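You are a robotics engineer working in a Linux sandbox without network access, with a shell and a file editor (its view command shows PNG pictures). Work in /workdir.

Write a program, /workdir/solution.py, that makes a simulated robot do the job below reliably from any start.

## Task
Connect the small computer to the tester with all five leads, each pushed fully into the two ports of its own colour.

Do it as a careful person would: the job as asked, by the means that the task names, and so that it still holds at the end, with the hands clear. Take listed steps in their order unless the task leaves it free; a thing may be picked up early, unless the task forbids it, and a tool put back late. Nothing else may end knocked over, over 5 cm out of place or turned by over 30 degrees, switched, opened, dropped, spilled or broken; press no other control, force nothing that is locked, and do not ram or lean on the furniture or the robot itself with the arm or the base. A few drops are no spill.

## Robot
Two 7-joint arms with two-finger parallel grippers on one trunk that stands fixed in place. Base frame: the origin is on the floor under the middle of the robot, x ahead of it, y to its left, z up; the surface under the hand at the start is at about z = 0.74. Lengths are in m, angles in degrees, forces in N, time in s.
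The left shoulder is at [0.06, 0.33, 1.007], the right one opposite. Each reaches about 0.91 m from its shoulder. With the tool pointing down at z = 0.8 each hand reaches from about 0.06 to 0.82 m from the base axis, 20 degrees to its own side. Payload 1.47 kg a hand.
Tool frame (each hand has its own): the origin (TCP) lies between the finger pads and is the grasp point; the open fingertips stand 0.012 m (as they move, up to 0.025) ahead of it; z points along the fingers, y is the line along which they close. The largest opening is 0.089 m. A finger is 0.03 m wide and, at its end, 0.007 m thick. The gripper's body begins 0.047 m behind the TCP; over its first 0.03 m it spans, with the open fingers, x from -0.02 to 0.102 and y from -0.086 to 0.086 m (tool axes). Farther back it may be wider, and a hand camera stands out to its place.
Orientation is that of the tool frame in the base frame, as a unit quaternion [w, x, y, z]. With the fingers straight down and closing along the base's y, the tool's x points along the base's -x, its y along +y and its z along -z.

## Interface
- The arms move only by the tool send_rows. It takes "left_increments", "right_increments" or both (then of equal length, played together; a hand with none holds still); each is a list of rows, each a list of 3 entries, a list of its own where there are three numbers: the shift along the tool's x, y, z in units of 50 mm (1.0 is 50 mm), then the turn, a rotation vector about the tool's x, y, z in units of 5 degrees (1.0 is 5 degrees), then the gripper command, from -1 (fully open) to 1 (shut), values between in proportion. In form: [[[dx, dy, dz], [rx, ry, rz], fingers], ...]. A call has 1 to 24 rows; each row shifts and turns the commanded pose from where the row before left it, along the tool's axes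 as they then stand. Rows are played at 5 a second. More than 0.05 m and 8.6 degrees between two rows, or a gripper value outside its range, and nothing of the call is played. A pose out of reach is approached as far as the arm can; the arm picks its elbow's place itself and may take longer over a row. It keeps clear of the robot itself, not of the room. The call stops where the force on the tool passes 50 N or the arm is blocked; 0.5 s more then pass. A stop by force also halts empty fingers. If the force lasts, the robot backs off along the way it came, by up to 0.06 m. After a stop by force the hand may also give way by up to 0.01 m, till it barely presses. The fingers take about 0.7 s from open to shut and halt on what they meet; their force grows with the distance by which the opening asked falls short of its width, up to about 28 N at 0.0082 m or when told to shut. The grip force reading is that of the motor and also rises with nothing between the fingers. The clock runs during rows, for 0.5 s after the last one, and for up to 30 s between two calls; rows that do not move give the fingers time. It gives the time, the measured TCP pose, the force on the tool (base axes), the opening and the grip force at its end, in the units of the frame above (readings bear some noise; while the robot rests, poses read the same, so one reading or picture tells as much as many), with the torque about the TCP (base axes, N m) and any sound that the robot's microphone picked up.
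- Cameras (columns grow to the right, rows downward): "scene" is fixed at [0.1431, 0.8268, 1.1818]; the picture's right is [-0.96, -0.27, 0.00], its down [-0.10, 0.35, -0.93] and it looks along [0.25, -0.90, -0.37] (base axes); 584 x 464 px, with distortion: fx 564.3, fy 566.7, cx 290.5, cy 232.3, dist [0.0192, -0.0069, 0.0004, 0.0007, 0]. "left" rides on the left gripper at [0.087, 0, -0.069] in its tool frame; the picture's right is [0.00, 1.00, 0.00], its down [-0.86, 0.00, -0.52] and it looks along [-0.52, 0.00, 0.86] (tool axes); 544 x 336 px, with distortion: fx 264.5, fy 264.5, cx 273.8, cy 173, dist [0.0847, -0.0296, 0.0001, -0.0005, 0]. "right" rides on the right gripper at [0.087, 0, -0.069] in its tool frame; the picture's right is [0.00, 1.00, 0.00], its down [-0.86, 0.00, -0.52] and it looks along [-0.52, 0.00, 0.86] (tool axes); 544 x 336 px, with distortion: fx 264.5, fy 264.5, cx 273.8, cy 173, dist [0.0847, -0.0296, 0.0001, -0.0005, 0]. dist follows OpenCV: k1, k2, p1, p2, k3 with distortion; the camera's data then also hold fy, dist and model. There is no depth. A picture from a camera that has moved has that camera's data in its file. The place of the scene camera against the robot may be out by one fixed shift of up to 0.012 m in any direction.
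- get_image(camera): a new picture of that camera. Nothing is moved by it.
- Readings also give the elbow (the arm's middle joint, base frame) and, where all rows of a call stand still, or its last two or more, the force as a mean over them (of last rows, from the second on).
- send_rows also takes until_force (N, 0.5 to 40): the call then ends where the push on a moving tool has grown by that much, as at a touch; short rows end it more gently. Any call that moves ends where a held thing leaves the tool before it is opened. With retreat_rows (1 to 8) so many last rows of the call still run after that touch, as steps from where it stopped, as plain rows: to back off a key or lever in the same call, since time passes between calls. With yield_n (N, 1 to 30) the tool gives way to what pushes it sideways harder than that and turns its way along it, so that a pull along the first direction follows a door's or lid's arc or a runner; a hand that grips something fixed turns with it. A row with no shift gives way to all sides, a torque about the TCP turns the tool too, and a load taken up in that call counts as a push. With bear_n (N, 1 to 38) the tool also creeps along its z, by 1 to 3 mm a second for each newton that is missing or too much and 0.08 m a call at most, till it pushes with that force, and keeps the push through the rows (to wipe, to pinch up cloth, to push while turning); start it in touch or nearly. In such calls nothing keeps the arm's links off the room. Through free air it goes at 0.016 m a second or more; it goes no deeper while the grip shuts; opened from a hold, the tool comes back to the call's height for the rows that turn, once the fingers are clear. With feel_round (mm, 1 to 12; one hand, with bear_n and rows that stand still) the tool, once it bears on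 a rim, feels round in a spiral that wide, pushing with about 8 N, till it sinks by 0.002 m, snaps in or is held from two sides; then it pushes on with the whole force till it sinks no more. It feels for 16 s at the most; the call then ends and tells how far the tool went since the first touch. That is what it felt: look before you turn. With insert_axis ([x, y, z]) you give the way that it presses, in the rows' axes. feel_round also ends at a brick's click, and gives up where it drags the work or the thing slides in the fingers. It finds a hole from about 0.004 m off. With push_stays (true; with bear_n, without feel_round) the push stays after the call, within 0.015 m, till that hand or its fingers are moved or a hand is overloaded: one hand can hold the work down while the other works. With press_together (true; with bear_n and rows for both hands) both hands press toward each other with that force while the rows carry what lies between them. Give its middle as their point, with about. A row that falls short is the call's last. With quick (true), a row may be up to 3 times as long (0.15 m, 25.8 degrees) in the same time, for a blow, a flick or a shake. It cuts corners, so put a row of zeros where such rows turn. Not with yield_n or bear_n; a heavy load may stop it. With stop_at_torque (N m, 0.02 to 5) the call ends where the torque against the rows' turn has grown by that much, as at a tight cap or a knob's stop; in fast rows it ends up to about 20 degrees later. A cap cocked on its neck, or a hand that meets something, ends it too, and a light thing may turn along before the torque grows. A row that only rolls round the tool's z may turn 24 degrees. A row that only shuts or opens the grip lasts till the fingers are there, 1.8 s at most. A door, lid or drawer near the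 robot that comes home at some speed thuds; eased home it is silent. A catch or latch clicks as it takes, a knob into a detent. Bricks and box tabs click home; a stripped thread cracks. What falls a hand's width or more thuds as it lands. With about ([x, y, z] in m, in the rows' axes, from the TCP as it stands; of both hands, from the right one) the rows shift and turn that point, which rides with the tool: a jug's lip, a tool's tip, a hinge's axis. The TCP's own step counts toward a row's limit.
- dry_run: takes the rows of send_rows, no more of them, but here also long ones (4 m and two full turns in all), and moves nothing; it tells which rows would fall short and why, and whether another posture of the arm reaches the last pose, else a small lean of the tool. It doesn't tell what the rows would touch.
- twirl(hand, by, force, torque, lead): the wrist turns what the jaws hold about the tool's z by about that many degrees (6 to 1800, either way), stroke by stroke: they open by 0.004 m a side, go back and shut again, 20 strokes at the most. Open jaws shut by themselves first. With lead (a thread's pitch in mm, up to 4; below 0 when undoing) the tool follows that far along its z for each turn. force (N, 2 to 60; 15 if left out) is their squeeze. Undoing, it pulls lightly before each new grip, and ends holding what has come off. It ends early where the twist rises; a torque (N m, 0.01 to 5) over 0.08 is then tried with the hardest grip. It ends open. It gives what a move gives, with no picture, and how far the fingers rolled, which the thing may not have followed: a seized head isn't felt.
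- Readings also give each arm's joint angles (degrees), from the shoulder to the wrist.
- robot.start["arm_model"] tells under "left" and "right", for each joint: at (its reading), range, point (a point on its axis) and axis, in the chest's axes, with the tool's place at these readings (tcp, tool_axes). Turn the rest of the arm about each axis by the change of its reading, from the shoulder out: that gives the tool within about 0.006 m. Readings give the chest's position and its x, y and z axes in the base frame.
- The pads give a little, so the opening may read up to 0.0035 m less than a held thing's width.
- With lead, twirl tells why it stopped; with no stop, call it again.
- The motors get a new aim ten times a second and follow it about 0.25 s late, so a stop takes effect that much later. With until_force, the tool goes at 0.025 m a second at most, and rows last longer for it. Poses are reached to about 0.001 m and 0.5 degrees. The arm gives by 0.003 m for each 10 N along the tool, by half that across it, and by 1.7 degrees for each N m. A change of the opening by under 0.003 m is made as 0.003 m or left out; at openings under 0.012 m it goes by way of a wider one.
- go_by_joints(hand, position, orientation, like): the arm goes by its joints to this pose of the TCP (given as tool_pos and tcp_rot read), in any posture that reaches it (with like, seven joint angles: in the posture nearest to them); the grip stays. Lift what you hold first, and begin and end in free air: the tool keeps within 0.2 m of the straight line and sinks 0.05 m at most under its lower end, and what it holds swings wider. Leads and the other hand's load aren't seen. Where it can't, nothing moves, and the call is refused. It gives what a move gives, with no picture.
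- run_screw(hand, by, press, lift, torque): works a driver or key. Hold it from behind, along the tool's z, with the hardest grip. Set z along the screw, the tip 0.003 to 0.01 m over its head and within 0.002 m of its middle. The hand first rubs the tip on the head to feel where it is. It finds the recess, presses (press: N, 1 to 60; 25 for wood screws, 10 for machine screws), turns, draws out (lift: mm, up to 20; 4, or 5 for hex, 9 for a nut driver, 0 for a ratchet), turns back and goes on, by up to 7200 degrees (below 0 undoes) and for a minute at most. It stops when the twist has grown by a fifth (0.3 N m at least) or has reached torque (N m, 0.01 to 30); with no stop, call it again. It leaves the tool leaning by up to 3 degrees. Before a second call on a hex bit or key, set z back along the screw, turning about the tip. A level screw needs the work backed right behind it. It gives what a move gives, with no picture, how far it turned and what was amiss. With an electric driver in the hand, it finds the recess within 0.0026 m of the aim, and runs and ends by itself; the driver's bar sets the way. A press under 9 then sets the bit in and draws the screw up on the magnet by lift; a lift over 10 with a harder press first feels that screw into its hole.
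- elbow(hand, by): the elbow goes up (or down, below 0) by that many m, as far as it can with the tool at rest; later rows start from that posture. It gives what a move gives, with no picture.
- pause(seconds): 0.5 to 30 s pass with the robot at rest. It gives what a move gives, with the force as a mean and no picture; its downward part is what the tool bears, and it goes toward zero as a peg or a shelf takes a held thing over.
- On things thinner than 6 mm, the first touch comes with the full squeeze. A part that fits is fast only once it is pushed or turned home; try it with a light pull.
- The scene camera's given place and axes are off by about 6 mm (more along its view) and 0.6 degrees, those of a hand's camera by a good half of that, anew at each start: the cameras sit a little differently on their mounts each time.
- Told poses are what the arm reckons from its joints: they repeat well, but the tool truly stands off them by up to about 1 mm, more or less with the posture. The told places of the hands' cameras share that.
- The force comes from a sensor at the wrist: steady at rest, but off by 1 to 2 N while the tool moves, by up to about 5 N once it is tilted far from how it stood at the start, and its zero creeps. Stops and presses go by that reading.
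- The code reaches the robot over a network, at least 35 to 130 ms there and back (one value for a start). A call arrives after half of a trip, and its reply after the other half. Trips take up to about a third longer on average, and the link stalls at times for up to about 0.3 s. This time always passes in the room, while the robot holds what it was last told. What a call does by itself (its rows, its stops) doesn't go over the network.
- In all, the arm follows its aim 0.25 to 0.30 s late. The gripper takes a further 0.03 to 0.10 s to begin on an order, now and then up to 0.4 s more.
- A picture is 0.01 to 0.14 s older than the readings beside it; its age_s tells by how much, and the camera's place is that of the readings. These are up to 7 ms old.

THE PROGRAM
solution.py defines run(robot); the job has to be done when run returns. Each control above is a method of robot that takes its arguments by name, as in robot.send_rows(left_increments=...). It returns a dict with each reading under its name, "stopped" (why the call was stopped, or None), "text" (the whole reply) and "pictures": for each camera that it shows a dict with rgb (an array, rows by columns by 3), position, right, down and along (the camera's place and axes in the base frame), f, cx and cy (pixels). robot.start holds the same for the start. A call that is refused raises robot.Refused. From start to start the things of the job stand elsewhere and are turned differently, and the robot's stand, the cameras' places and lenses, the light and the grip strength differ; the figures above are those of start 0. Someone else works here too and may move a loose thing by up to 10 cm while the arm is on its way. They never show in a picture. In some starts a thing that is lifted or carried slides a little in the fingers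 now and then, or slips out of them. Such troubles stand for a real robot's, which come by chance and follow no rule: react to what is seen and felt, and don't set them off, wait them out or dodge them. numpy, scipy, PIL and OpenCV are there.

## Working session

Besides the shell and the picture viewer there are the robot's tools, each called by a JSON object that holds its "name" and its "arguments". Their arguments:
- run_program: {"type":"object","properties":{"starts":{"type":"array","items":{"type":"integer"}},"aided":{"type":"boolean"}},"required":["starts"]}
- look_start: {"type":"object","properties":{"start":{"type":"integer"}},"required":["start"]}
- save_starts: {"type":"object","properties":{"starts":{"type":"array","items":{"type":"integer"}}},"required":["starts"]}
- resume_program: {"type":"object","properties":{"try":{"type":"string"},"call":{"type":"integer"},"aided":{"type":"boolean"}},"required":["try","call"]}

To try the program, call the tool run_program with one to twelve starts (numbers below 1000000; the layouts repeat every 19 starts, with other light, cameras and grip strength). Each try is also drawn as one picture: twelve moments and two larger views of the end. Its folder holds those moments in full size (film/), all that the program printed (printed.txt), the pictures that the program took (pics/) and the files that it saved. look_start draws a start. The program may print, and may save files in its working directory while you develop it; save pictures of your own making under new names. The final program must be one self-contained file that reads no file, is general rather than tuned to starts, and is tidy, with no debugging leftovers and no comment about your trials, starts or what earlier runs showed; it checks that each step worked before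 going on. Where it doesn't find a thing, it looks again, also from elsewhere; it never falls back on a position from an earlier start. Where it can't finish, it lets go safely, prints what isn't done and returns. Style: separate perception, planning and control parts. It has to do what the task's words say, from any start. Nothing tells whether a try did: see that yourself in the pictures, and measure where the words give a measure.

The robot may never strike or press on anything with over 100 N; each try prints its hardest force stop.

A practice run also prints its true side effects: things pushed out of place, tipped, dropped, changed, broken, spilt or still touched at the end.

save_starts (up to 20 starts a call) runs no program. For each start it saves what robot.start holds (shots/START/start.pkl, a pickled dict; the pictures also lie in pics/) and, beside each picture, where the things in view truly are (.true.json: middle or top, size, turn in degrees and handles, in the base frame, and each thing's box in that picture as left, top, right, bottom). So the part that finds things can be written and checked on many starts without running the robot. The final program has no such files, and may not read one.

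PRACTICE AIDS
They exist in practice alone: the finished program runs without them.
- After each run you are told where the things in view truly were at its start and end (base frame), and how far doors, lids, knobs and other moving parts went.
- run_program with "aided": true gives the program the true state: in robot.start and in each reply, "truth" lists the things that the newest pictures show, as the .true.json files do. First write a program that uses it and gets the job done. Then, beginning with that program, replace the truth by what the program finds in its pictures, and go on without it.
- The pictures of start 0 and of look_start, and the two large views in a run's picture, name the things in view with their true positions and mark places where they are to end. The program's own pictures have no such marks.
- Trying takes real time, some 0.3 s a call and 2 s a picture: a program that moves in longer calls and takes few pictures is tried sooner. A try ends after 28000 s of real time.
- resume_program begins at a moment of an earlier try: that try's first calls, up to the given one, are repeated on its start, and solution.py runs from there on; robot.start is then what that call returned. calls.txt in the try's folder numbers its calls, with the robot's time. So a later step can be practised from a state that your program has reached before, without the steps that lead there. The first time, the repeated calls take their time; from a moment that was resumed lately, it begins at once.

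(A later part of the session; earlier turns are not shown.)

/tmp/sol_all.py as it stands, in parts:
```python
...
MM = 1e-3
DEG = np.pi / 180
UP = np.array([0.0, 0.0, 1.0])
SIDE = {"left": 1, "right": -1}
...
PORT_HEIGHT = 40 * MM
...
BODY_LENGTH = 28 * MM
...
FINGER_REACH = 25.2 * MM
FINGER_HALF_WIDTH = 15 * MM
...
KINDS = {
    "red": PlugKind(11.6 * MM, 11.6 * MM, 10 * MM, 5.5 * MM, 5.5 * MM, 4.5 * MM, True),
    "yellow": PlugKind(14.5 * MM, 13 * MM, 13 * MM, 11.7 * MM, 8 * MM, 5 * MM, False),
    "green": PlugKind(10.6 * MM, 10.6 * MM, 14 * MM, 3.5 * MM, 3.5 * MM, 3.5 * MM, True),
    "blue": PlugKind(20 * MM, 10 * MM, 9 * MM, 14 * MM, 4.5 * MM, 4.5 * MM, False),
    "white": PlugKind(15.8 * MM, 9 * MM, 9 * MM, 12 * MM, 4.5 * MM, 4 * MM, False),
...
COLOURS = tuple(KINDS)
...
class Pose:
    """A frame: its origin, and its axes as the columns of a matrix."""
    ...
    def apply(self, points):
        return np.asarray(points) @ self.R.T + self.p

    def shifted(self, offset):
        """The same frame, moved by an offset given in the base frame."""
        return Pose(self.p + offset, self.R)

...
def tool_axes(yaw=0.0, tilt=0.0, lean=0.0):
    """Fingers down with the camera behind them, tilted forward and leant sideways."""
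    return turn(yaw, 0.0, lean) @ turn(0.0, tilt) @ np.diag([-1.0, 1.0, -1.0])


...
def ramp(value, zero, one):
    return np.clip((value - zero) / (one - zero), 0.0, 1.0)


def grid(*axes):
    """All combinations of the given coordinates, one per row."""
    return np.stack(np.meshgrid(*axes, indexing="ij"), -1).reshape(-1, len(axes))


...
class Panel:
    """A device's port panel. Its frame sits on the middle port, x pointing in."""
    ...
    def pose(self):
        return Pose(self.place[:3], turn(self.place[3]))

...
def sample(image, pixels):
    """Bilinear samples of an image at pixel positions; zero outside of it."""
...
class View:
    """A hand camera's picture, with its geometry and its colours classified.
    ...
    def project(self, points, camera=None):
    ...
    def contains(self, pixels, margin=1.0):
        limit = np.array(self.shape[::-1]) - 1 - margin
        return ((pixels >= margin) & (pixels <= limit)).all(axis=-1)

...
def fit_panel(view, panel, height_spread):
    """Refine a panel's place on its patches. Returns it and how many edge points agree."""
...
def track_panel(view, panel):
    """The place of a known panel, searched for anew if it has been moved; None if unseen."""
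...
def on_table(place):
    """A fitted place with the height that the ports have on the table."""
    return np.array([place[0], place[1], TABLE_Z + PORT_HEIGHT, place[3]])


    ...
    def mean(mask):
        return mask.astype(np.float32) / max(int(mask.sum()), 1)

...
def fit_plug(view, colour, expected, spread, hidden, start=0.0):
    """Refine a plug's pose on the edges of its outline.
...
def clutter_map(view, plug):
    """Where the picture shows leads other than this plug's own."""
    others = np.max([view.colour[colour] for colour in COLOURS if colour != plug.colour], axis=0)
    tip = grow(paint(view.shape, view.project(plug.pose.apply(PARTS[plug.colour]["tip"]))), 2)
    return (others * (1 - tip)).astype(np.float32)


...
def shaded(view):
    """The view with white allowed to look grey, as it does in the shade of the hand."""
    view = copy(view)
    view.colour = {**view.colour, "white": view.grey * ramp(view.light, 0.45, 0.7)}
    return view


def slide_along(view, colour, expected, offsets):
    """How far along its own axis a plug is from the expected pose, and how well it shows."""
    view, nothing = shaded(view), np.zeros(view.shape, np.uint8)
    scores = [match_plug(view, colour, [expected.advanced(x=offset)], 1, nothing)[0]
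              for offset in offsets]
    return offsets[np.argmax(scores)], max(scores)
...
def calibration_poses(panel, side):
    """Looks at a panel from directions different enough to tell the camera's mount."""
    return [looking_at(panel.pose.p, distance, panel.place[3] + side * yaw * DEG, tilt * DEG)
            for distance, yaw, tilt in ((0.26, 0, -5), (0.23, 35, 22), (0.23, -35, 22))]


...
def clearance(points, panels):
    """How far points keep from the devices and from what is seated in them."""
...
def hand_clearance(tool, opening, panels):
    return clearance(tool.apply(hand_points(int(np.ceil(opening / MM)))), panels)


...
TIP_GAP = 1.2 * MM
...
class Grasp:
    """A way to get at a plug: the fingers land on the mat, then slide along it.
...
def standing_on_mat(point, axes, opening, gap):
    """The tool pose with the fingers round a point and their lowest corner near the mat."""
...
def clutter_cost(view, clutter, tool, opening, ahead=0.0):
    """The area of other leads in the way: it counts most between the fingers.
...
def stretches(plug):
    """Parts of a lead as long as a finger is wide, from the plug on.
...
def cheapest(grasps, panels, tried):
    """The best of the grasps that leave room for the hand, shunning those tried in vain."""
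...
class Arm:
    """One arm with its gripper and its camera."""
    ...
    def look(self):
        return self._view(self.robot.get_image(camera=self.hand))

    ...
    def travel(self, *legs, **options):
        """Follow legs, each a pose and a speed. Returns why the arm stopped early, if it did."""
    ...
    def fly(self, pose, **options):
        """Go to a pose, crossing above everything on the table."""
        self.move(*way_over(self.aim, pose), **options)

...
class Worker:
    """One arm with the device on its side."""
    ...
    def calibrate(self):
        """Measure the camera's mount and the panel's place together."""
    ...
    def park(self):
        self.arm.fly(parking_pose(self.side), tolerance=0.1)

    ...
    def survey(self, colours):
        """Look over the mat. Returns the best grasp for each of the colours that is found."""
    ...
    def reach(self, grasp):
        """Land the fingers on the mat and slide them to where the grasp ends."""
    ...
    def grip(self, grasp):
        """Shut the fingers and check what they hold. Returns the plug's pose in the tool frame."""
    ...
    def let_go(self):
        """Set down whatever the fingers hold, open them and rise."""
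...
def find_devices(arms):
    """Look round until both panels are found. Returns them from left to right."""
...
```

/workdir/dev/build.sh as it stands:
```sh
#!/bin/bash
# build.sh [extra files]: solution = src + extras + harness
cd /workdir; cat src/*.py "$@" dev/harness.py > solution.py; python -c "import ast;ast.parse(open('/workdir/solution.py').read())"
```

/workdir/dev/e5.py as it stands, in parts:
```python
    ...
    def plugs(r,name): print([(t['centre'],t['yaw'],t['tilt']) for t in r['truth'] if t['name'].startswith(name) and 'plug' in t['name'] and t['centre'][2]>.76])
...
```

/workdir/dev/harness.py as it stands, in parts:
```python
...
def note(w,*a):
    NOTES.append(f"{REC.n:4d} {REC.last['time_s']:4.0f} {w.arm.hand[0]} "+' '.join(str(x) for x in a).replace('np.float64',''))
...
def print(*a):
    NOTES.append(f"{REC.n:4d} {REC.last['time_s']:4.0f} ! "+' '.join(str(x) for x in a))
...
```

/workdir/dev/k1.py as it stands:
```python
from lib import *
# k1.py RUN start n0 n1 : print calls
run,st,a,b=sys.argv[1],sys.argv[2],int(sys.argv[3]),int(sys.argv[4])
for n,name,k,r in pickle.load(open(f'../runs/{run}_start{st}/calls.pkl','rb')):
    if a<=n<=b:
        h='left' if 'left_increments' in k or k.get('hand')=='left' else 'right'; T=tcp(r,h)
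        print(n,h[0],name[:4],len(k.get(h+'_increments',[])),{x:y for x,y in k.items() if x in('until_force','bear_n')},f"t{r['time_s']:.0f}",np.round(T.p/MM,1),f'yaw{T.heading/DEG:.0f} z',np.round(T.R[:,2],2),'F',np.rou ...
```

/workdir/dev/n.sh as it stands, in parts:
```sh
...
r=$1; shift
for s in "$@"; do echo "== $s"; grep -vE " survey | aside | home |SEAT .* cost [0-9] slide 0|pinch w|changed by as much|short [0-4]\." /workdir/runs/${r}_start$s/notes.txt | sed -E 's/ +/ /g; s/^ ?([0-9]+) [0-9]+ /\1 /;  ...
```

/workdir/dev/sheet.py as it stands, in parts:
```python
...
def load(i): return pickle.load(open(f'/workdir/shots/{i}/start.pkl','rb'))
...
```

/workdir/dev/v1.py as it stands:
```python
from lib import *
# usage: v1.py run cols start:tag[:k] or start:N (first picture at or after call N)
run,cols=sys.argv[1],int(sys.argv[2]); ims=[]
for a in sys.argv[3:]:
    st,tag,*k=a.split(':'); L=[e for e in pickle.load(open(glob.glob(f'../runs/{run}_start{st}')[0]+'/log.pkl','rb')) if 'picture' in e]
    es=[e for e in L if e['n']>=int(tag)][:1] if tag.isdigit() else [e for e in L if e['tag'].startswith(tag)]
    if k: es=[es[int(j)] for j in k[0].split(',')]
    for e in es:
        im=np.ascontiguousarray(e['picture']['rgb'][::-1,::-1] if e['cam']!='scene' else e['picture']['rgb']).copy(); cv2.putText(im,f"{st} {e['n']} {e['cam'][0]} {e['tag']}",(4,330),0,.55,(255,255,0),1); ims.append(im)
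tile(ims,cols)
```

```bash
cd /workdir/dev; for s in 0 1 6 13; do echo == $s; cut -c12-150 ../runs/015_start$s/notes.txt | sed -E 's/ +/ /g' | grep -E '^ ?[0-9]+ \[|\[\(' | tr '\n' ';'; echo; done; python k1.py 015 13 8 17; python k1.py 015 1 10 24; python v1.py 015 2 0:pull 1:pull 6:pull 13:pull
```

```text
== 0
 0 [ 0. 0. -0.] [-7.8 -1.5 3.5]; 1 [ 1. 0. -0.] [-13.2 -1.8 5.5]; 2 [ 1. -0. -1.] [-20.8 -3. 8.2]; 3 [ 1. -0. -0.] [-28.7 -4.8 11.8]; 4 [ 1. -0. -0.] [-33.6 -5.5 13.7]; [('test', [0.618, -0.156, 0.801], -96.0, 0)];
== 1
 0 [ 0. -1. 1.] [-8.1 -0.1 3.4]; 1 [ 0. -1. 0.] [-15.8 -1.7 7.3]; 2 [ 1. -1. 0.] [-21.2 -1.7 9.6]; 3 [ 4. -3. -1.] [-19.1 -5.3 6.8]; 4 [ 5. -3. -1.] [-26.8 -6.3 10.5]; 5 [ 7. -4. -1.] [-27.9 -6.5 9.8]; 6 [14. -6. -2.] [-15.6 -8.4 2.6]; 7 [14. -6. -2.] [-22.8 -8.9 7.4]; 8 [16. -6. -2.] [-26.4 -8.7 8.2]; 9 [21. -6. -3.] [-23.5 -8.5 5.4]; 10 [21. -7. -3.] [-28.4 -10.4 8.5]; 11 [22. -7. -2.] [-35.6 -10.1 12. ]; [('test', [0.586, -0.215, 0.8], -87.0, 0)];
== 6
 0 [-0. -0. -0.] [-6.7 1.1 2.8]; 1 [-0. -0. -0.] [-14.1 3.9 6.4]; 2 [ 0. -0. -0.] [-21.2 5.3 9.5]; 3 [ 2. -2. -0.] [-20.6 2.5 8.4]; 4 [ 2. -2. -0.] [-27.1 4.6 11.4]; 5 [ 2. -2. -0.] [-32.4 5.6 14.1]; [('smal', [0.583, 0.064, 0.779], -94.0, 0)];
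== 13
 0 [-0. -0. -1.] [-7.8 -0.4 2.5]; 1 [ 0. -0. -1.] [-14.3 -1.4 6.2]; 2 [ 3. -2. -2.] [-16.4 -3.9 5.4]; 3 [ 3. -2. -2.] [-23.8 -3.6 9.1]; 4 [ 3. -2. -2.] [-30.3 -4.3 11.9]; [('test', [0.619, -0.166, 0.8], -93.0, 0)];
8 r send 10 {} t12 [ 494.3 -257.1  870.1] yaw-4 z [ 0.  0. -1.] F [-0.4  0.5  0.6] T [-0.08 -0.05  0.01] w0.0 
9 r send 5 {'until_force': 5} t14 [ 505.7 -258.2  869.1] yaw-4 z [ 0.  0. -1.] F [-1.6 -0.1  0.7] T [ 0.02 -0.06  0.  ] w0.0 stopped in row 5 (
10 r send 2 {} t15 [ 506.  -258.3  868.7] yaw-4 z [-0.01  0.   -1.  ] F [-8.2  0.1  3.1] T [-0.04 -0.06 -0.01] w0.0 
11 r send 2 {} t16 [ 506.4 -258.4  868.3] yaw-4 z [-0.01  0.   -1.  ] F [-14.7  -0.9   6.8] T [-0.04 -0.01 -0.01] w0.0 
12 r send 2 {} t17 [ 508.9 -260.5  867.6] yaw-4 z [-0.01  0.   -1.  ] F [-16.8  -3.4   6. ] T [-0.05 -0.03 -0.03] w0.0 
13 r send 2 {} t18 [ 509.2 -260.6  867.7] yaw-4 z [-0.01 -0.   -1.  ] F [-24.2  -3.1   9.7] T [-0.09  0.   -0.04] w0.0 
14 r send 2 {} t19 [ 509.4 -260.6  867.7] yaw-4 z [-0.02 -0.   -1.  ] F [-30.7  -3.8  12.5] T [-0.06 -0.07 -0.06] w0.0 
16 r send 6 {} t21 [ 495.8 -257.3  868.6] yaw-4 z [ 0.  0. -1.] F [-0.3  0.3  0.3] T [-0.05 -0.04  0.01] w0.0 
17 r send 11 {} t24 [ 471.5 -198.6  886.9] yaw31 z [ 0.33  0.19 -0.92] F [-0.3 -0.1  0.1] T [ 0.01 -0.03  0.  ] w88.8 
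10 r send 2 {} t16 [ 464.6 -306.1  869.7] yaw-3 z [-0.01 -0.   -1.  ] F [-8.3 -0.2  3.6] T [0.01 0.   0.  ] w0.0 
11 r send 2 {} t17 [ 464.8 -306.1  869.5] yaw-3 z [-0.01 -0.01 -1.  ] F [-16.   -1.8   7.5] T [-0.02  0.04 -0.03] w0.0 
12 r send 2 {} t18 [ 465.  -306.2  869.4] yaw-3 z [-0.02 -0.01 -1.  ] F [-21.4  -1.8   9.8] T [ 0.    0.04 -0.04] w0.0 
13 r send 2 {} t19 [ 468.7 -308.3  868.2] yaw-3 z [-0.02 -0.01 -1.  ] F [-19.3  -5.4   7. ] T [ 0.    0.03 -0.06] w0.0 
14 r send 2 {} t20 [ 469.5 -308.3  868.2] yaw-3 z [-0.02 -0.01 -1.  ] F [-27.   -6.4  10.7] T [-0.05  0.04 -0.08] w0.0 
15 r send 2 {} t21 [ 471.  -309.1  868. ] yaw-3 z [-0.02 -0.01 -1.  ] F [-28.1  -6.6  10. ] T [-0.01  0.06 -0.07] w0.0 
16 r send 2 {} t22 [ 478.9 -311.3  867.2] yaw-3 z [-0.02 -0.01 -1.  ] F [-15.8  -8.5   2.8] T [-0.07  0.13 -0.07] w0.0 
17 r send 2 {} t23 [ 478.9 -311.1  867. ] yaw-3 z [-0.02 -0.01 -1.  ] F [-23.   -9.    7.6] T [-0.05  0.09 -0.06] w0.0 
18 r send 2 {} t24 [ 480.7 -311.   866.9] yaw-3 z [-0.02 -0.01 -1.  ] F [-26.6  -8.8   8.4] T [-0.04  0.11 -0.04] w0.0 
19 r send 2 {} t25 [ 485.  -311.8  866.5] yaw-3 z [-0.02 -0.01 -1.  ] F [-23.7  -8.6   5.6] T [-0.04  0.07 -0.04] w0.0 
20 r send 2 {} t26 [ 485.9 -311.9  866.6] yaw-3 z [-0.03 -0.01 -1.  ] F [-28.6 -10.5   8.7] T [-0.03  0.06 -0.06] w0.0 
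21 r send 2 {} t27 [ 486.  -311.9  866.7] yaw-3 z [-0.03 -0.01 -1.  ] F [-35.8 -10.2  12.2] T [-0.03  0.05 -0.03] w0.0 
23 r send 7 {} t29 [ 474.7 -306.9  869.6] yaw-3 z [-0. -0. -1.] F [ 0.1 -0.1  0.1] T [0.02 0.01 0.  ] w0.0 
24 r send 12 {} t32 [ 431.8 -244.   888.2] yaw32 z [ 0.34  0.21 -0.92] F [-0.5 -0.2  0.2] T [ 0.02 -0.07 -0.01] w88.7 
```

```bash
cd /workdir/dev; cat > x3.py <<'E'

def dev_state(reply):
    return [(t['name'][:4],t['centre'],t['yaw'],t.get('tilt')) for t in reply.get('truth',[]) if t['name'] in('tester','small computer')]
def tilted_pinches(view, clutter, plug):
    for cost, points, heading, width, height in stretches(plug):
        opening, gap = width + 9 * MM, TIP_GAP if height > 6 * MM else -1.5 * MM
        for flip,tilt in grid((0, 1),(0,10,-10,18,-18) if height>6*MM else (0,)):
            tool = standing_on_mat(points.mean(axis=0), tool_axes(heading + flip * np.pi,tilt*DEG), opening, gap)
            yield Grasp(plug, "pinch", tool, opening, 40 + cost + 20 * flip +abs(tilt)*.5+ clutter_cost(view, clutter, tool, opening))
def run(robot):
    arms=[Arm(robot,h) for h in SIDE]; panels=find_devices(arms)
    ty=panels[1].place[:2]; cy=panels[0].place[:2]
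    workers=[Worker(a,p,panels) for a,p in zip(arms,panels)]
    k=int(np.argmin([np.linalg.norm(np.r_[cy,ty]-x) for x in ([.547,.132,.529,-.146],[.47,.078,.484,-.205],[.497,.072,.489,-.218],[.547,.123,.53,-.16])]))
    i,colour=((1,'green'),(1,'green'),(0,'green'),(1,'yellow'))[k]
    w=workers[i]; arm=w.arm; workers[1-i].park(); w.calibrate(); panels[1-i].place=on_table(panels[1-i].place)
    robot.log.append(dict(tag="state", panels=[(p.place.copy(), p.colours, p.height) for p in panels], mounts=[a.mount for a in arms]))
    w.survey([colour]); plug=w.plugs[0]
    view=[v for v in w.views if v.contains(v.project(plug.middle),20)][-1]
    g=cheapest(tilted_pinches(view,clutter_map(view,plug),plug),panels,[])
    note(w,k,colour,g.cost,plug.middle,plug.pose.heading/DEG,len(plug.cord),plug.cord[-1],g.tool.p,g.tool.R[:,2])
    w.reach(g); w.grip(g)
    c=np.array([clearance(p[None],panels) for p in plug.cord]); j=int(np.argmax(c<3*MM)) if (c<3*MM).any() else len(c)-1
    P=plug.cord[j]; tip=arm.aim.apply([0,0,FINGER_REACH-4*MM]); L=np.linalg.norm(P-tip); note(w,'pin',P,L,j)
    D=w.panel; inward=D.pose.R[:,0]; h=arms[1-i]
    touch=Pose(D.pose.apply([-FINGER_HALF_WIDTH,0,D.height-PORT_HEIGHT-18*MM+FINGER_REACH]),tool_axes(D.place[3],0))
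    h.opening=0.0; h.fly(touch.shifted(-inward*15*MM)); ht=h.force
    h.travel((touch.shifted(inward*10*MM),0.025),until_force=5); note(w,'holder',(h.pose.p-touch.p)/MM,h.force-ht,h.joints)
    h.travel((h.aim.shifted(inward*3*MM+UP*3*MM),0.025)); note(w,'holder',(h.pose.p-touch.p)/MM,h.force-ht)
    out=w.side*D.pose.R[:,1]
    u=-inward*0.68+UP*0.68+out*0.25; u/=np.linalg.norm(u)
    tare=arm.force; base=arm.aim
    lim=base.shifted(P+u*0.85*L-tip)
    for _ in range(30):
        if hand_clearance(lim,20*MM,panels)>6*MM: break
        lim=lim.shifted(out*3*MM)
    arm.travel((base.shifted(UP*10*MM),0.025),(lim,0.025),until_force=20)
    low=0
    for n in range(26):
        F=arm.force-tare; note(w,n,np.round((arm.pose.p-base.p)/MM),np.round(F),np.round(np.array(robot.last[h.hand+'_force'])-ht))
        low=low+1 if np.linalg.norm(F)<2 else 0
        if n%5==0 or np.linalg.norm(F)>30:
            robot.tag='pull'; arm.look(); note(w,dev_state(robot.log[-1]))
        if np.linalg.norm(F)>30 or (low>4 and n>8): break
        arm.travel((arm.aim.shifted(u*10*MM),0.025))
    h.aim=h.pose; h.travel((h.aim.shifted(-inward*15*MM),0.05)); workers[1-i].park()
    w.let_go(); arm.opening=0.05; arm.fly(calibration_poses(w.panel,w.side)[2],tolerance=1); robot.tag='end'; arm.look(); note(w,dev_state(robot.log[-1]))
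E
./build.sh dev/x3.py
```

```text
(no output)
```

{"name": "run_program", "arguments": {"starts": [0,1,13], "aided": true}}

```text
start 0: the program ran to its end; ended at 75 s after 45 calls; force stops 0; side effects: none; picture: runs/016_start0/film.png
truly, at the start (base frame, m): white keyboard lead middle [0.323, -0.102, 0.742]; white keyboard plug middle [0.306, 0.157, 0.745], turned 4.0 degrees; white keyboard plug middle [0.341, -0.361, 0.745], turned -176.0 degrees; blue video lead middle [0.371, 0.077, 0.742]; blue video plug middle [0.369, 0.325, 0.745], turned 1.0 degrees; blue video plug middle [0.374, -0.17, 0.745], turned -180.0 degrees; red power lead middle [0.44, -0.112, 0.742]; red power plug middle [0.405, 0.141, 0.746], turned 1.0 degrees; red power plug middle [0.478, -0.367, 0.746], turned -173.0 degrees; yellow network lead middle [0.419, 0.082, 0.744]; yellow network plug middle [0.406, 0.331, 0.747], turned 4.0 degrees; yellow network plug middle [0.439, -0.163, 0.747], turned -166.0 degrees; green sound lead middle [0.544, -0.089, 0.742]; green sound plug middle [0.49, 0.167, 0.745], turned 12.0 degrees; green sound plug middle [0.6, -0.345, 0.745], turned -168.0 degrees; tester middle [0.618, -0.155, 0.8], turned -96.0 degrees
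truly, at the end (base frame, m): white keyboard lead middle [0.323, -0.102, 0.742]; white keyboard plug middle [0.306, 0.157, 0.745], turned 4.0 degrees; white keyboard plug middle [0.341, -0.361, 0.745], turned -176.0 degrees; blue video lead middle [0.371, 0.077, 0.742]; blue video plug middle [0.369, 0.325, 0.745], turned 1.0 degrees; blue video plug middle [0.374, -0.17, 0.745], turned -180.0 degrees; red power lead middle [0.44, -0.112, 0.742]; red power plug middle [0.405, 0.141, 0.746], turned 1.0 degrees; red power plug middle [0.478, -0.367, 0.746], turned -173.0 degrees; yellow network lead middle [0.419, 0.082, 0.744]; yellow network plug middle [0.406, 0.331, 0.747], turned 4.0 degrees; yellow network plug middle [0.439, -0.163, 0.747], turned -166.0 degrees; green sound lead middle [0.532, -0.128, 0.743]; green sound plug middle [0.521, 0.129, 0.745], turned 8.0 degrees; green sound plug middle [0.45, -0.353, 0.745], turned 158.0 degrees; tester middle [0.617, -0.153, 0.8], turned -97.0 degrees
0 setbacks;   45   75 r [('test', [0.617, -0.153, 0.8], -97.0, 0)]

start 1: the program ran to its end; ended at 73 s after 39 calls; force stops 0; side effects: none; picture: runs/016_start1/film.png
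truly, at the start (base frame, m): white keyboard lead middle [0.233, -0.022, 0.742]; white keyboard plug middle [0.228, 0.237, 0.745], turned 1.0 degrees; white keyboard plug middle [0.239, -0.281, 0.745], turned -179.0 degrees; blue video lead middle [0.37, -0.106, 0.743]; blue video plug middle [0.238, 0.091, 0.747], turned 62.0 degrees; blue video plug middle [0.441, -0.342, 0.745], turned -165.0 degrees; red power lead middle [0.323, -0.062, 0.743]; red power plug middle [0.306, 0.196, 0.746], turned -1.0 degrees; red power plug middle [0.343, -0.32, 0.746], turned -179.0 degrees; yellow network lead middle [0.322, 0.04, 0.744]; yellow network plug middle [0.33, 0.289, 0.747], turned -1.0 degrees; yellow network plug middle [0.325, -0.209, 0.747], turned 179.0 degrees; green sound lead middle [0.432, -0.124, 0.742]; green sound plug middle [0.375, 0.132, 0.745], turned 13.0 degrees; green sound plug middle [0.491, -0.379, 0.747], turned -168.0 degrees; tester middle [0.574, -0.21, 0.8], turned -93.0 degrees
truly, at the end (base frame, m): white keyboard lead middle [0.233, -0.022, 0.742]; white keyboard plug middle [0.228, 0.237, 0.745], turned 1.0 degrees; white keyboard plug middle [0.239, -0.281, 0.745], turned -179.0 degrees; blue video lead middle [0.37, -0.106, 0.743]; blue video plug middle [0.238, 0.091, 0.747], turned 62.0 degrees; blue video plug middle [0.441, -0.342, 0.745], turned -165.0 degrees; red power lead middle [0.323, -0.062, 0.743]; red power plug middle [0.306, 0.196, 0.746], turned -1.0 degrees; red power plug middle [0.343, -0.32, 0.746], turned -179.0 degrees; yellow network lead middle [0.322, 0.04, 0.744]; yellow network plug middle [0.33, 0.289, 0.747], turned -1.0 degrees; yellow network plug middle [0.325, -0.209, 0.747], turned 179.0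 degrees; green sound lead middle [0.378, -0.129, 0.743]; green sound plug middle [0.376, 0.129, 0.745], turned 13.0 degrees; green sound plug middle [0.391, -0.382, 0.746], turned -163.0 degrees; tester middle [0.574, -0.21, 0.8], turned -93.0 degrees
-1 setbacks;   39   73 r [('test', [0.574, -0.21, 0.8], -93.0, 0)]

start 13: the program ran to its end; ended at 74 s after 39 calls; force stops 0; side effects: none; picture: runs/016_start13/film.png
truly, at the start (base frame, m): white keyboard lead middle [0.304, 0.095, 0.742]; white keyboard plug middle [0.285, 0.354, 0.745], turned 4.0 degrees; white keyboard plug middle [0.324, -0.164, 0.745], turned -176.0 degrees; blue video lead middle [0.396, 0.066, 0.743]; blue video plug middle [0.409, 0.313, 0.745], turned -4.0 degrees; blue video plug middle [0.397, -0.182, 0.747], turned -177.0 degrees; red power lead middle [0.381, -0.022, 0.743]; red power plug middle [0.383, 0.231, 0.746], turned -13.0 degrees; red power plug middle [0.387, -0.278, 0.746], turned -180.0 degrees; yellow network lead middle [0.506, -0.115, 0.743]; yellow network plug middle [0.475, 0.133, 0.747], turned 5.0 degrees; yellow network plug middle [0.551, -0.36, 0.747], turned -168.0 degrees; green sound lead middle [0.447, -0.031, 0.742]; green sound plug middle [0.457, 0.231, 0.745], turned -2.0 degrees; green sound plug middle [0.439, -0.293, 0.745], turned 178.0 degrees; small computer middle [0.637, 0.123, 0.779], turned -90.0 degrees
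truly, at the end (base frame, m): white keyboard lead middle [0.304, 0.095, 0.742]; white keyboard plug middle [0.285, 0.354, 0.745], turned 4.0 degrees; white keyboard plug middle [0.324, -0.164, 0.745], turned -176.0 degrees; blue video lead middle [0.396, 0.066, 0.743]; blue video plug middle [0.409, 0.313, 0.745], turned -4.0 degrees; blue video plug middle [0.397, -0.182, 0.747], turned -177.0 degrees; red power lead middle [0.381, -0.022, 0.743]; red power plug middle [0.383, 0.231, 0.746], turned -13.0 degrees; red power plug middle [0.387, -0.278, 0.746], turned -180.0 degrees; yellow network lead middle [0.463, -0.127, 0.745]; yellow network plug middle [0.476, 0.12, 0.747], turned -5.0 degrees; yellow network plug middle [0.42, -0.353, 0.749], turned 179.0 degrees; green sound lead middle [0.447, -0.031, 0.742]; green sound plug middle [0.457, 0.231, 0.745], turned -2.0 degrees; green sound plug middle [0.439, -0.293, 0.745], turned 178.0 degrees; tester middle [0.617, -0.165, 0.8], turned -94.0 degrees
-1 setbacks;   39   74 r [('test', [0.617, -0.165, 0.8], -94.0, 0)]
```

```bash
cd /workdir/dev; for s in 0 1 13; do echo == $s; cut -c10-150 ../runs/016_start$s/notes.txt | sed -E 's/ +/ /g; s/\[ /[/g; s/\. / /g; s/\.\]/]/g' | grep -v survey | tr '\n' ';'; echo; done; python v1.py 016 3 0:end 1:end 13:end
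```

```text
== 0
 r 0 green 65.0 [0.6 -0.34 0.75] -77.63133159693743 9 [0.58 -0.28 0.74] [0.6 -0.34 0.77] [-0.04 0.17 -0.98]; r pinch w 10.5; r pin [0.58 -0.28 0.74] 0.06280396580235229 8; r holder [0.85 -0.49 -0.46] [-0.1 0.7 -0.9] [47.3, 42.8, -1.6, 71.5, 1.2, 66.0, -140.4]; r holder [1.05 -0.39 0.04] [-5.2 3.1 -0.3]; r 0 [-56 33 30] [4 -0 -4] [-6 3 -0]; r [('test', [0.618, -0.156, 0.801], -96.0, 0)]; r 1 [-63 30 38] [0 -0 -0] [-6 4 0]; r 2 [-70 29 45] [0 0 -1] [-7 2 -1]; r 3 [-76 28 51] [0 0 -1] [-7 3 -1]; r 4 [-84 26 58] [1 1 -2] [-7 3 -1]; r 5 [-91 24 64] [2 2 -3] [-7 3 -1]; r [('test', [0.617, -0.153, 0.801], -97.0, 0)]; r 6 [-97 23 71] [4 4 -5] [-8 2 -1]; r 7 [-104 21 78] [5 4 -6] [-7 3 -0]; r 8 [-111 20 84] [4 5 -8] [-7 3 -1]; r 9 [-117 18 92] [5 3 -5] [-7 2 -0]; r 10 [-124 15 99] [5 4 -6] [-7 2 -1]; r [('test', [0.617, -0.153, 0.801], -97.0, 0)]; ! ['heard: thud']; r 11 [-128 13 101] [0 -0 -0] [-1 1 -1]; r 12 [-134 12 108] [0 0 -0] [-1 1 -1]; r 13 [-141 10 115] [0 0 -0] [-1 1 -1]; r 14 [-148 8 122] [0 0 -0] [-1 1 -0]; r 15 [-155 6 129] [0 0 -1] [-1 1 -0]; r [('test', [0.617, -0.153, 0.8], -97.0, 0)]; r [('test', [0.617, -0.153, 0.8], -97.0, 0)];
== 1
 r 1 green 69.0 [0.49 -0.37 0.75] -73.83597694639039 11 [0.47 -0.3 0.74] [0.49 -0.38 0.77] [-0.09 0.3 -0.95]; r pinch w 11.2; r pin [0.48 -0.33 0.74] 0.04473218350189892 4; r holder [-0.6 0.25 0.12] [-0.3 -0.2 -0.1] [51.3, 47.3, 2.1, 63.8, -1.4, 68.9, -130.0]; r holder [-0.6 -0.05 1.52] [-4.9 2.4 -0.3]; r 0 [-37 19 19] [-0 -0 -1] [-5 1 -0]; r [('test', [0.574, -0.21, 0.8], -93.0, 0)]; r 1 [-44 17 26] [-0 0 -0] [-5 1 -1]; r 2 [-51 15 32] [-0 -0 -0] [-5 1 -0]; r 3 [-58 12 40] [0 -0 -0] [-5 1 -0]; r 4 [-64 9 46] [-0 0 -0] [-5 1 -0]; r 5 [-72 7 54] [-0 0 -1] [-4 1 -0]; r [('test', [0.574, -0.21, 0.8], -93.0, 0)]; r 6 [-78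 5 60] [-0 0 -0] [-4 1 -0]; r 7 [-85 3 67] [-0 0 -0] [-5 1 -0]; r 8 [-92 1 73] [-0 0 -1] [-4 1 -0]; r 9 [-98 -1 81] [-0 0 -0] [-5 1 -0]; r [('test', [0.574, -0.21, 0.8], -93.0, 0)];
== 13
 r 3 yellow 60.0 [0.55 -0.35 0.75] -76.85735611762556 16 [0.52 -0.26 0.74] [0.55 -0.35 0.77] [0 0 -1]; r pinch w 14.4; r pin [0.53 -0.28 0.74] 0.0720468669694556 10; r holder [-1.74 0.02 -1.96] [-0.8 -0.2 0.2] [65.0, 48.5, -29.2, 67.4, 22.7, 69.5, -147.5]; r holder [-1.14 0.42 -0.36] [-5.2 1.4 0.4]; r 0 [-68 30 40] [2 1 -2] [-6 1 0]; r [('test', [0.617, -0.165, 0.8], -94.0, 0)]; r 1 [-76 28 46] [3 3 -4] [-6 1 0]; r 2 [-83 25 53] [0 -0 -0] [-6 1 0]; r 3 [-89 23 60] [-0 -0 -1] [-6 1 0]; r 4 [-97 20 67] [0 -0 -0] [-6 1 0]; r 5 [-104 18 74] [-0 -0 -1] [-6 1 0]; r [('test', [0.617, -0.165, 0.8], -94.0, 0)]; r 6 [-110 16 80] [0 -0 -1] [-6 1 0]; r 7 [-117 13 88] [0 -0 -1] [-6 1 0]; r 8 [-124 11 95] [0 -0 -1] [-6 1 0]; r 9 [-131 9 102] [-0 -0 -1] [-6 1 0]; r [('test', [0.617, -0.165, 0.8], -94.0, 0)];
```

View /workdir/dev/out/m.png

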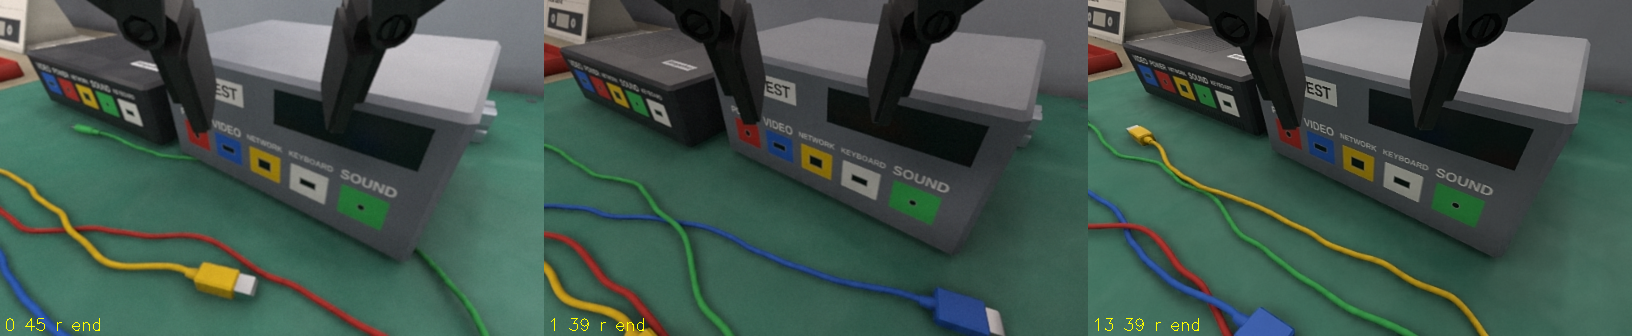

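```bash
cd /workdir/dev; python k1.py 016 0 28 36 60; python - <<'E'
import pickle
for n,name,k,r in pickle.load(open('../runs/016_start0/calls.pkl','rb')):
    if n in (33,34): print(n,[l for l in r['text'].splitlines() if not l.startswith(('left','right','chest'))])
E
```

```text
28 r send 3 {} t47 [ 501.8 -318.7  839. ] yaw102 z [-0.04  0.17 -0.98] F [ 4.   3.6 -4. ] T [ 0.12 -0.17  0.01] w11.1 
29 r send 4 {} t48 [ 494.9 -320.1  846.2] yaw103 z [-0.03  0.17 -0.98] F [ 4.4  3.7 -5.3] T [ 0.15 -0.05  0.  ] w11.1 
30 r send 4 {} t50 [ 487.6 -321.9  852.8] yaw103 z [-0.03  0.18 -0.98] F [ 4.2  5.2 -6.7] T [ 0.11 -0.36 -0.04] w10.8 
31 r send 4 {} t51 [ 481.7 -323.9  860.8] yaw103 z [-0.04  0.17 -0.98] F [ 4.7  2.8 -4.4] T [0.17 0.04 0.02] w10.8 
32 r send 4 {} t53 [ 474.7 -326.2  867.7] yaw103 z [-0.03  0.17 -0.98] F [ 5.2  3.6 -5.3] T [ 0.16 -0.07  0.02] w10.5 
34 r send 4 {} t54 [ 472.  -328.3  869.7] yaw103 z [-0.04  0.17 -0.98] F [ 0.1 -0.3  0.4] T [0.04 0.01 0.  ] w0.0 stopped in row 1 (right hand): the held thing left the tool;
35 r send 4 {} t55 [ 465.2 -329.7  876.6] yaw103 z [-0.04  0.17 -0.98] F [ 0.2 -0.2  0.3] T [0.04 0.02 0.  ] w0.0 
36 r send 4 {} t57 [ 458.3 -331.9  883.6] yaw103 z [-0.04  0.17 -0.98] F [ 0.1 -0.1  0.3] T [0.02 0.01 0.  ] w0.0 
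34 ['time_s: 54.0', 'heard: thud', 'stopped in row 1 (right hand): the held thing left the tool; the commanded pose is now the measured one']
```

```bash
cd /workdir/dev; python - <<'E'
import pickle,glob,re,collections
C=collections.Counter(); ex={}
for d in glob.glob('../runs/01[235]_*'):
    try: L=pickle.load(open(d+'/calls.pkl','rb'))
    except: continue
    for n,name,k,r in L:
        for l in r['text'].splitlines():
            if not l.startswith(('left_','right_','chest','time_s')):
                key=re.sub(r'[-\d.]+','#',l.replace('left','H').replace('right','H'))[:230]; C[key]+=1; ex.setdefault(key,[]).append((d[-12:],n,l))
for k,v in C.most_common(): print(v,k)
for k in C:
    if 'passed' in k or '50' in ex[k][0][2]: print([(a,b,re.findall(r'[\d.]+ N',c)) for a,b,c in ex[k]][:8])
E
grep -h "panel moved\|not where\|unseen\|slipped" ../runs/01[23]_*/notes.txt | cut -c1-90 | head -30
```

```text
4441 H joints allow a turn about the tool's z of: [#, #]
286 stops so far: #, the hardest at # N
147 stopped in row # (H hand): the force on the tool changed by as much as was asked; the commanded pose now lies on the row's line, as far along as the tool got
97 heard: snap
23 H hand out of reach, approached as far as the arm can: row # (row #: joint #, # at its end (# is at the shoulder); short by # m and # degrees)
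4 H hand out of reach, approached as far as the arm can: row # (row #: joint # at its end (# is at the shoulder); short by # m and # degrees)
3 the H tool went since the first touch: [#, #, #]
3 stopped in row # (H hand): the force on the tool passed its limit at # N (the readings are from after the stop); the commanded pose is now the measured one
1 heard: pop
1 heard: thud
1 stopped in row # (H hand): it sank and bears again, or is held from two sides; the commanded pose is now the measured one
[('s/013_start0', 254, ['50 N']), ('s/013_start0', 255, ['50 N']), ('s/013_start0', 256, ['50 N']), ('s/013_start0', 257, ['50 N']), ('s/013_start0', 258, ['50 N']), ('s/013_start0', 260, ['50 N']), ('s/013_start0', 262, ['50 N']), ('s/013_start0', 264, ['50 N'])]
[('s/013_start0', 254, ['50 N']), ('s/013_start0', 265, ['50 N']), ('s/013_start0', 272, ['50 N'])]
 295  460 l panel moved [ 1.71  1.83  0.   -0.67]
 342  530 r panel unseen
 294  489 r panel unseen
 296  493 r panel unseen
 371  636 r panel moved [-8.04 14.73  0.   -5.09]
 434  767 r panel unseen
 436  772 r panel unseen
 491  865 r panel unseen
 493  869 r panel moved [-7.45 17.11  0.   -5.42]
 601 1041 ! the lead slipped out of the fingers
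 683 1174 r panel unseen
 188  315 ! the red plug is not where it was seen
 293  480 ! the yellow plug is not where it was seen
 345  579 r panel moved [  1.29 -11.22   0.     1.8 ]
 587  970 r panel unseen
```

```bash
cd /workdir/dev; python - <<'E'
import pickle,glob,re,collections
for d in glob.glob('../runs/01[235]_*'):
    try: L=pickle.load(open(d+'/calls.pkl','rb'))
    except: continue
    s=[l for n,name,k,r in L for l in r['text'].splitlines() if l.startswith('stops so far')]
    if s: print(d[-12:],s[-1])
L=pickle.load(open('../runs/013_start0/calls.pkl','rb')); print(L[20][3]['text']); print(L[20][3].keys())
E
python k1.py 013 0 252 255; python k1.py 013 0 264 265; grep -h -B1 "panel unseen" ../runs/01[23]_*/notes.txt | cut -c1-90 | head -20
```

```text
s/013_start0 stops so far: 3, the hardest at 50 N
time_s: 54.9
left_tool_pos: [0.4308, 0.4273, 0.9399]
left_tcp_rot: [-0.135, -0.694, 0.694, -0.137]
left_force: [0.2, -0.6, -1.0]
left_torque: [0.03, 0.02, -0.02]
left_width: 0.0
left_grasp_force: 22.2
left_joint angles: [57.0, -36.8, -73.5, 130.9, -14.6, 66.6, -94.9]
left_elbow: [0.013, 0.494, 1.2511]
right_tool_pos: [0.3807, -0.4202, 1.0007]
right_tcp_rot: [0.0, 0.257, 0.966, -0.001]
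right_force: [-0.2, 0.1, -0.1]
right_torque: [-0.01, -0.03, 0.0]
right_width: 0.0888
right_grasp_force: 0.1
right_joint angles: [55.6, -53.7, -51.2, 134.7, -39.1, 86.7, -128.3]
right_elbow: [-0.0291, -0.5318, 1.207]
left joints allow a turn about the tool's z of: [120.0, -290.0]
chest position: [-0.0001, 0.0, 1.0071]
chest axes: [[1.0, 0.0001, 0.0], [-0.0001, 1.0, 0.0], [0.0, 0.0, 1.0]]
dict_keys(['stopped', 'text', 'time_s', 'left_tool_pos', 'left_tcp_rot', 'left_force', 'left_torque', 'left_width', 'left_grasp_force', 'left_joint angles', 'left_elbow', 'right_tool_pos', 'right_tcp_rot', 'right_force', 'right_torque', 'right_width', 'right_grasp_force', 'right_joint angles', 'right_elbow', "left joints allow a turn about the tool's z of", 'chest position', 'chest axes'])
253 r send 3 {} t422 [ 446.2 -209.9  836.9] yaw-78 z [ 0.01 -0.07 -1.  ] F [-0.1  0.1 -0.2] T [-0.01 -0.03  0.01] w20.0 
254 r send 3 {} t423 [ 447.  -210.5  821.8] yaw-78 z [ 0.02 -0.07 -1.  ] F [-1.4 -0.6  2.5] T [ 0.05 -0.24 -0.03] w20.0 stopped in row 3 (
255 r send 3 {} t424 [ 446.1 -208.2  851.5] yaw-78 z [ 0.01 -0.07 -1.  ] F [-0.2  0.1 -0.2] T [ 0.   -0.02  0.02] w20.0 
264 r send 2 {} t437 [ 448.  -222.2  836.3] yaw-78 z [ 0.02 -0.07 -1.  ] F [-0.1  0.  -0.1] T [ 0.01 -0.02  0.02] w18.9 
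265 r send 3 {} t438 [ 448.3 -223.1  823.4] yaw-78 z [ 0.03 -0.07 -1.  ] F [0.1 0.4 0.2] T [-0.04 -0.01  0.02] w18.9 stopped in row 3 (
 333  514 r SEAT green square cost 0 slide 0 at [ 481. -301.] -113
 342  530 r panel unseen
--
 288  473 r SEAT red square cost 0 slide 0 at [ 435. -225.] -86
 294  489 r panel unseen
 296  493 r panel unseen
--
 427  749 r SEAT red square cost 0 slide 0 at [ 388. -272.] -93
 434  767 r panel unseen
 436  772 r panel unseen
--
 485  854 r SEAT red square cost 0 slide 0 at [ 401. -101.] 4
 491  865 r panel unseen
--
 675 1158 r SEAT green square cost 0 slide 0 at [ 400. -291.] -97
 683 1174 r panel unseen
--
 579  956 r SEAT green square cost 6 slide 0 at [ 436. -313.] 26
 587  970 r panel unseen
```

```bash
cd /workdir/dev; python v1.py 013 3 2:inspect 11:inspect:0,3 0:inspect:0; grep -h END ../runs/01[23]_*/notes.txt
```

```text
 439  671 ! END 671.2 [[], ['green']]
 371  556 ! END 555.6 [[], ['green']]
 595  941 ! END 941.1 [['yellow'], ['yellow']]
 376  575 ! END 575.4 [[], ['yellow']]
 474  806 ! END 806.1 [[], ['blue']]
 431  691 ! END 690.7 [[], ['green']]
 610 1050 ! END 1050.5 [[], ['green', 'red']]
 617  971 ! END 970.7 [[], ['yellow']]
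 714 1216 ! END 1215.6 [['yellow'], []]
 407  663 ! END 662.9 [[], []]
 618 1011 ! END 1010.9 [[], ['red', 'yellow']]
```

View /workdir/dev/out/m.png

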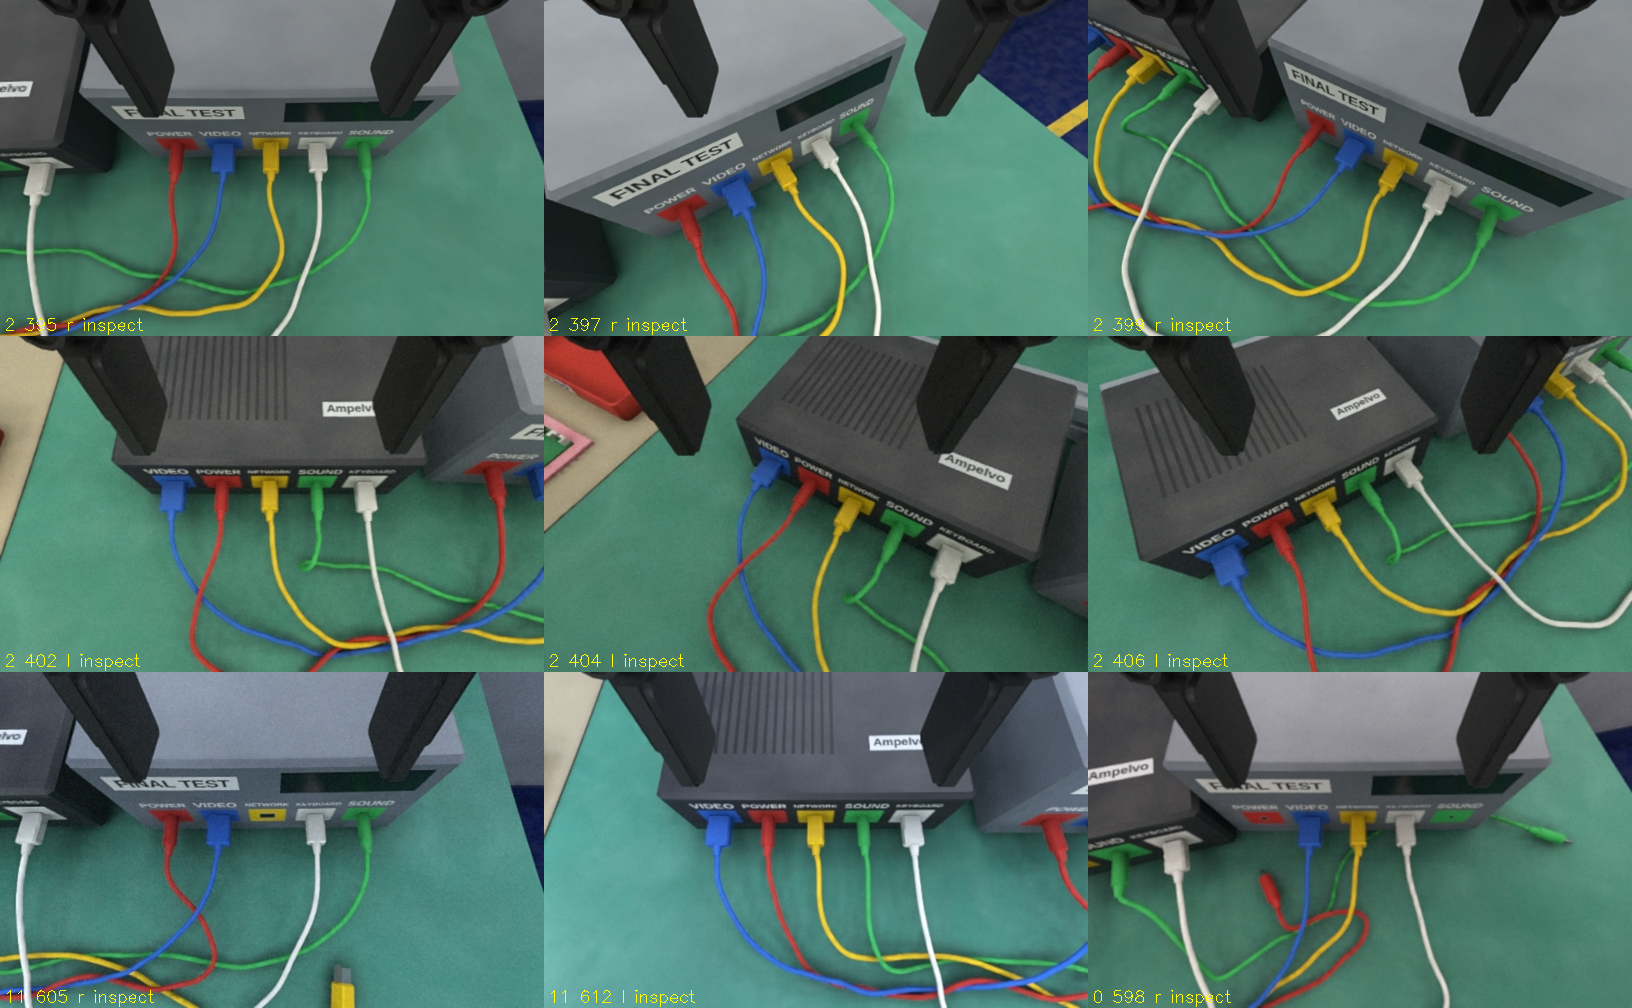

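```bash
cd /workdir/dev; cat > q4.py <<'E'
from lib import *
def plug_depth(view, panel, colour):
    """How far a plug stands out of its port, told by where its body ends; None if there is none."""
    kind, port = KINDS[colour], panel.port(colour)
    own = view.grey * ramp(view.light, 0.6, 0.85) if colour == "white" else view.colour[colour]
    xs = np.arange(-18, -52, -0.5) * MM
    across = np.linspace(-1, 1, 15) * (kind.width / 2 + 1.5*MM)
    top = 0.0 if kind.is_round else kind.height / 2
    points = port.apply(grid(xs, across, [0.0])).reshape(len(xs), len(across), 3)
    widths = sample(own.astype(np.float32), view.project(points)).mean(axis=1) * np.ptp(across)
    return xs,widths
for d in sorted(glob.glob('../runs/013_*')):
    try: L=pickle.load(open(d+'/log.pkl','rb'))
    except: continue
    S=[e for e in L if e['tag']=='state'][0]
    I=[e for e in L if e['tag']=='inspect']
    for k,e in enumerate(I):
        if k%3: continue
        v=View(e['picture'],S['mounts'][e['cam']=='right']); p=Panel(*e['panel']); pl,ag=fit_panel(v,p,1*MM); t=track_panel(v,p)
        out=[f"{d[-7:]} {e['cam'][0]} ag{ag} {np.round((pl-p.place)*[1e3,1e3,1e3,57.3],1)}"]
        p.place=on_table(pl)
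        for c in COLOURS:
            off,sc=slide_along(v,c,p.port(c),np.arange(-14,4,1)*MM)
            ch,a=fit_plug(shaded(v),c,p.port(c),np.array([6*MM,1*MM,.3*MM,.1*DEG,1*DEG,2*DEG]),np.zeros(v.shape,np.uint8))
            xs,w=plug_depth(v,p,c); k=KINDS[c]
            drop=w[:-8]-w[8:]; j=drop.argmax()
            out.append(f"{c[0]}{'+' if c in p.seated else '-'} {w[:10].mean()/k.width:.2f} {(xs[j+4]+BODY_LENGTH)/MM:.0f}|{off/MM:.0f} {sc:.1f}")
        print(*out,sep='  ')
E
python q4.py
```

```text
_start0 r ag106 [ 0.  -0.1  0.5  0. ]  r- 0.00 8|3 0.1  y+ 1.04 -1|3 0.9  g- 0.00 8|3 0.2  b+ 1.03 -1|3 0.8  w+ 1.06 -1|-5 0.4
_start0 l ag18 [-14.7   2.9   0.    4.8]  r+ 0.00 8|3 0.1  y+ 0.00 8|3 0.1  g+ 0.00 8|3 0.1  b+ 0.15 0|3 0.0  w+ 0.01 7|3 -0.1
start11 r ag104 [ 0.5 -0.5 -0.1 -0.1]  r+ 0.99 0|3 0.9  y- 0.00 8|3 0.1  g+ 1.04 -1|3 0.9  b+ 1.03 -1|2 0.9  w+ 1.04 -2|-1 0.3
start11 l ag93 [ 0.   0.9 -0.1  0.1]  r+ 0.98 -1|3 0.7  y+ 1.04 -1|3 0.8  g+ 1.06 -1|3 0.8  b+ 1.09 -1|3 0.8  w+ 1.13 -1|2 0.7
start13 r ag101 [ 0.8 -0.1 -0.  -0. ]  r+ 1.00 -1|3 0.8  y+ 1.06 -1|3 0.9  g+ 1.06 -1|3 0.9  b+ 1.01 -1|3 0.9  w+ 1.04 -1|2 0.5
start13 l ag100 [-0.2 -0.6  0.  -0.1]  r+ 1.01 -1|3 0.7  y- 0.00 8|3 0.0  g+ 1.11 -2|3 0.7  b+ 1.09 -1|3 0.8  w+ 1.13 -1|2 0.7
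_start2 r ag99 [ 1.2  0.  -0.3  0.1]  r+ 1.00 -1|3 0.9  y+ 1.04 -2|2 0.9  g+ 1.05 -1|3 0.9  b+ 1.05 -1|3 0.9  w+ 1.05 -1|-3 0.4
_start2 l ag95 [-0.3  0.  -0.1 -0.2]  r+ 0.99 -1|3 0.8  y+ 1.05 -2|3 0.8  g+ 1.13 -1|3 0.8  b+ 1.08 -1|2 0.8  w+ 1.16 -1|3 0.8
_start4 r ag114 [ 0.7  0.1 -0.  -0.1]  r- 0.00 8|3 0.1  y- 0.00 8|3 0.1  g+ 1.04 -1|3 0.9  b+ 1.01 -1|3 0.8  w+ 1.04 -2|-5 0.3
_start4 l ag9 [-37.6  -8.5  -0.   19. ]  r+ 0.00 8|-4 0.2  y+ 0.00 8|-1 0.2  g+ 0.00 8|3 0.2  b+ 0.00 8|-10 0.0  w+ 0.00 -20|-14 0.0
```

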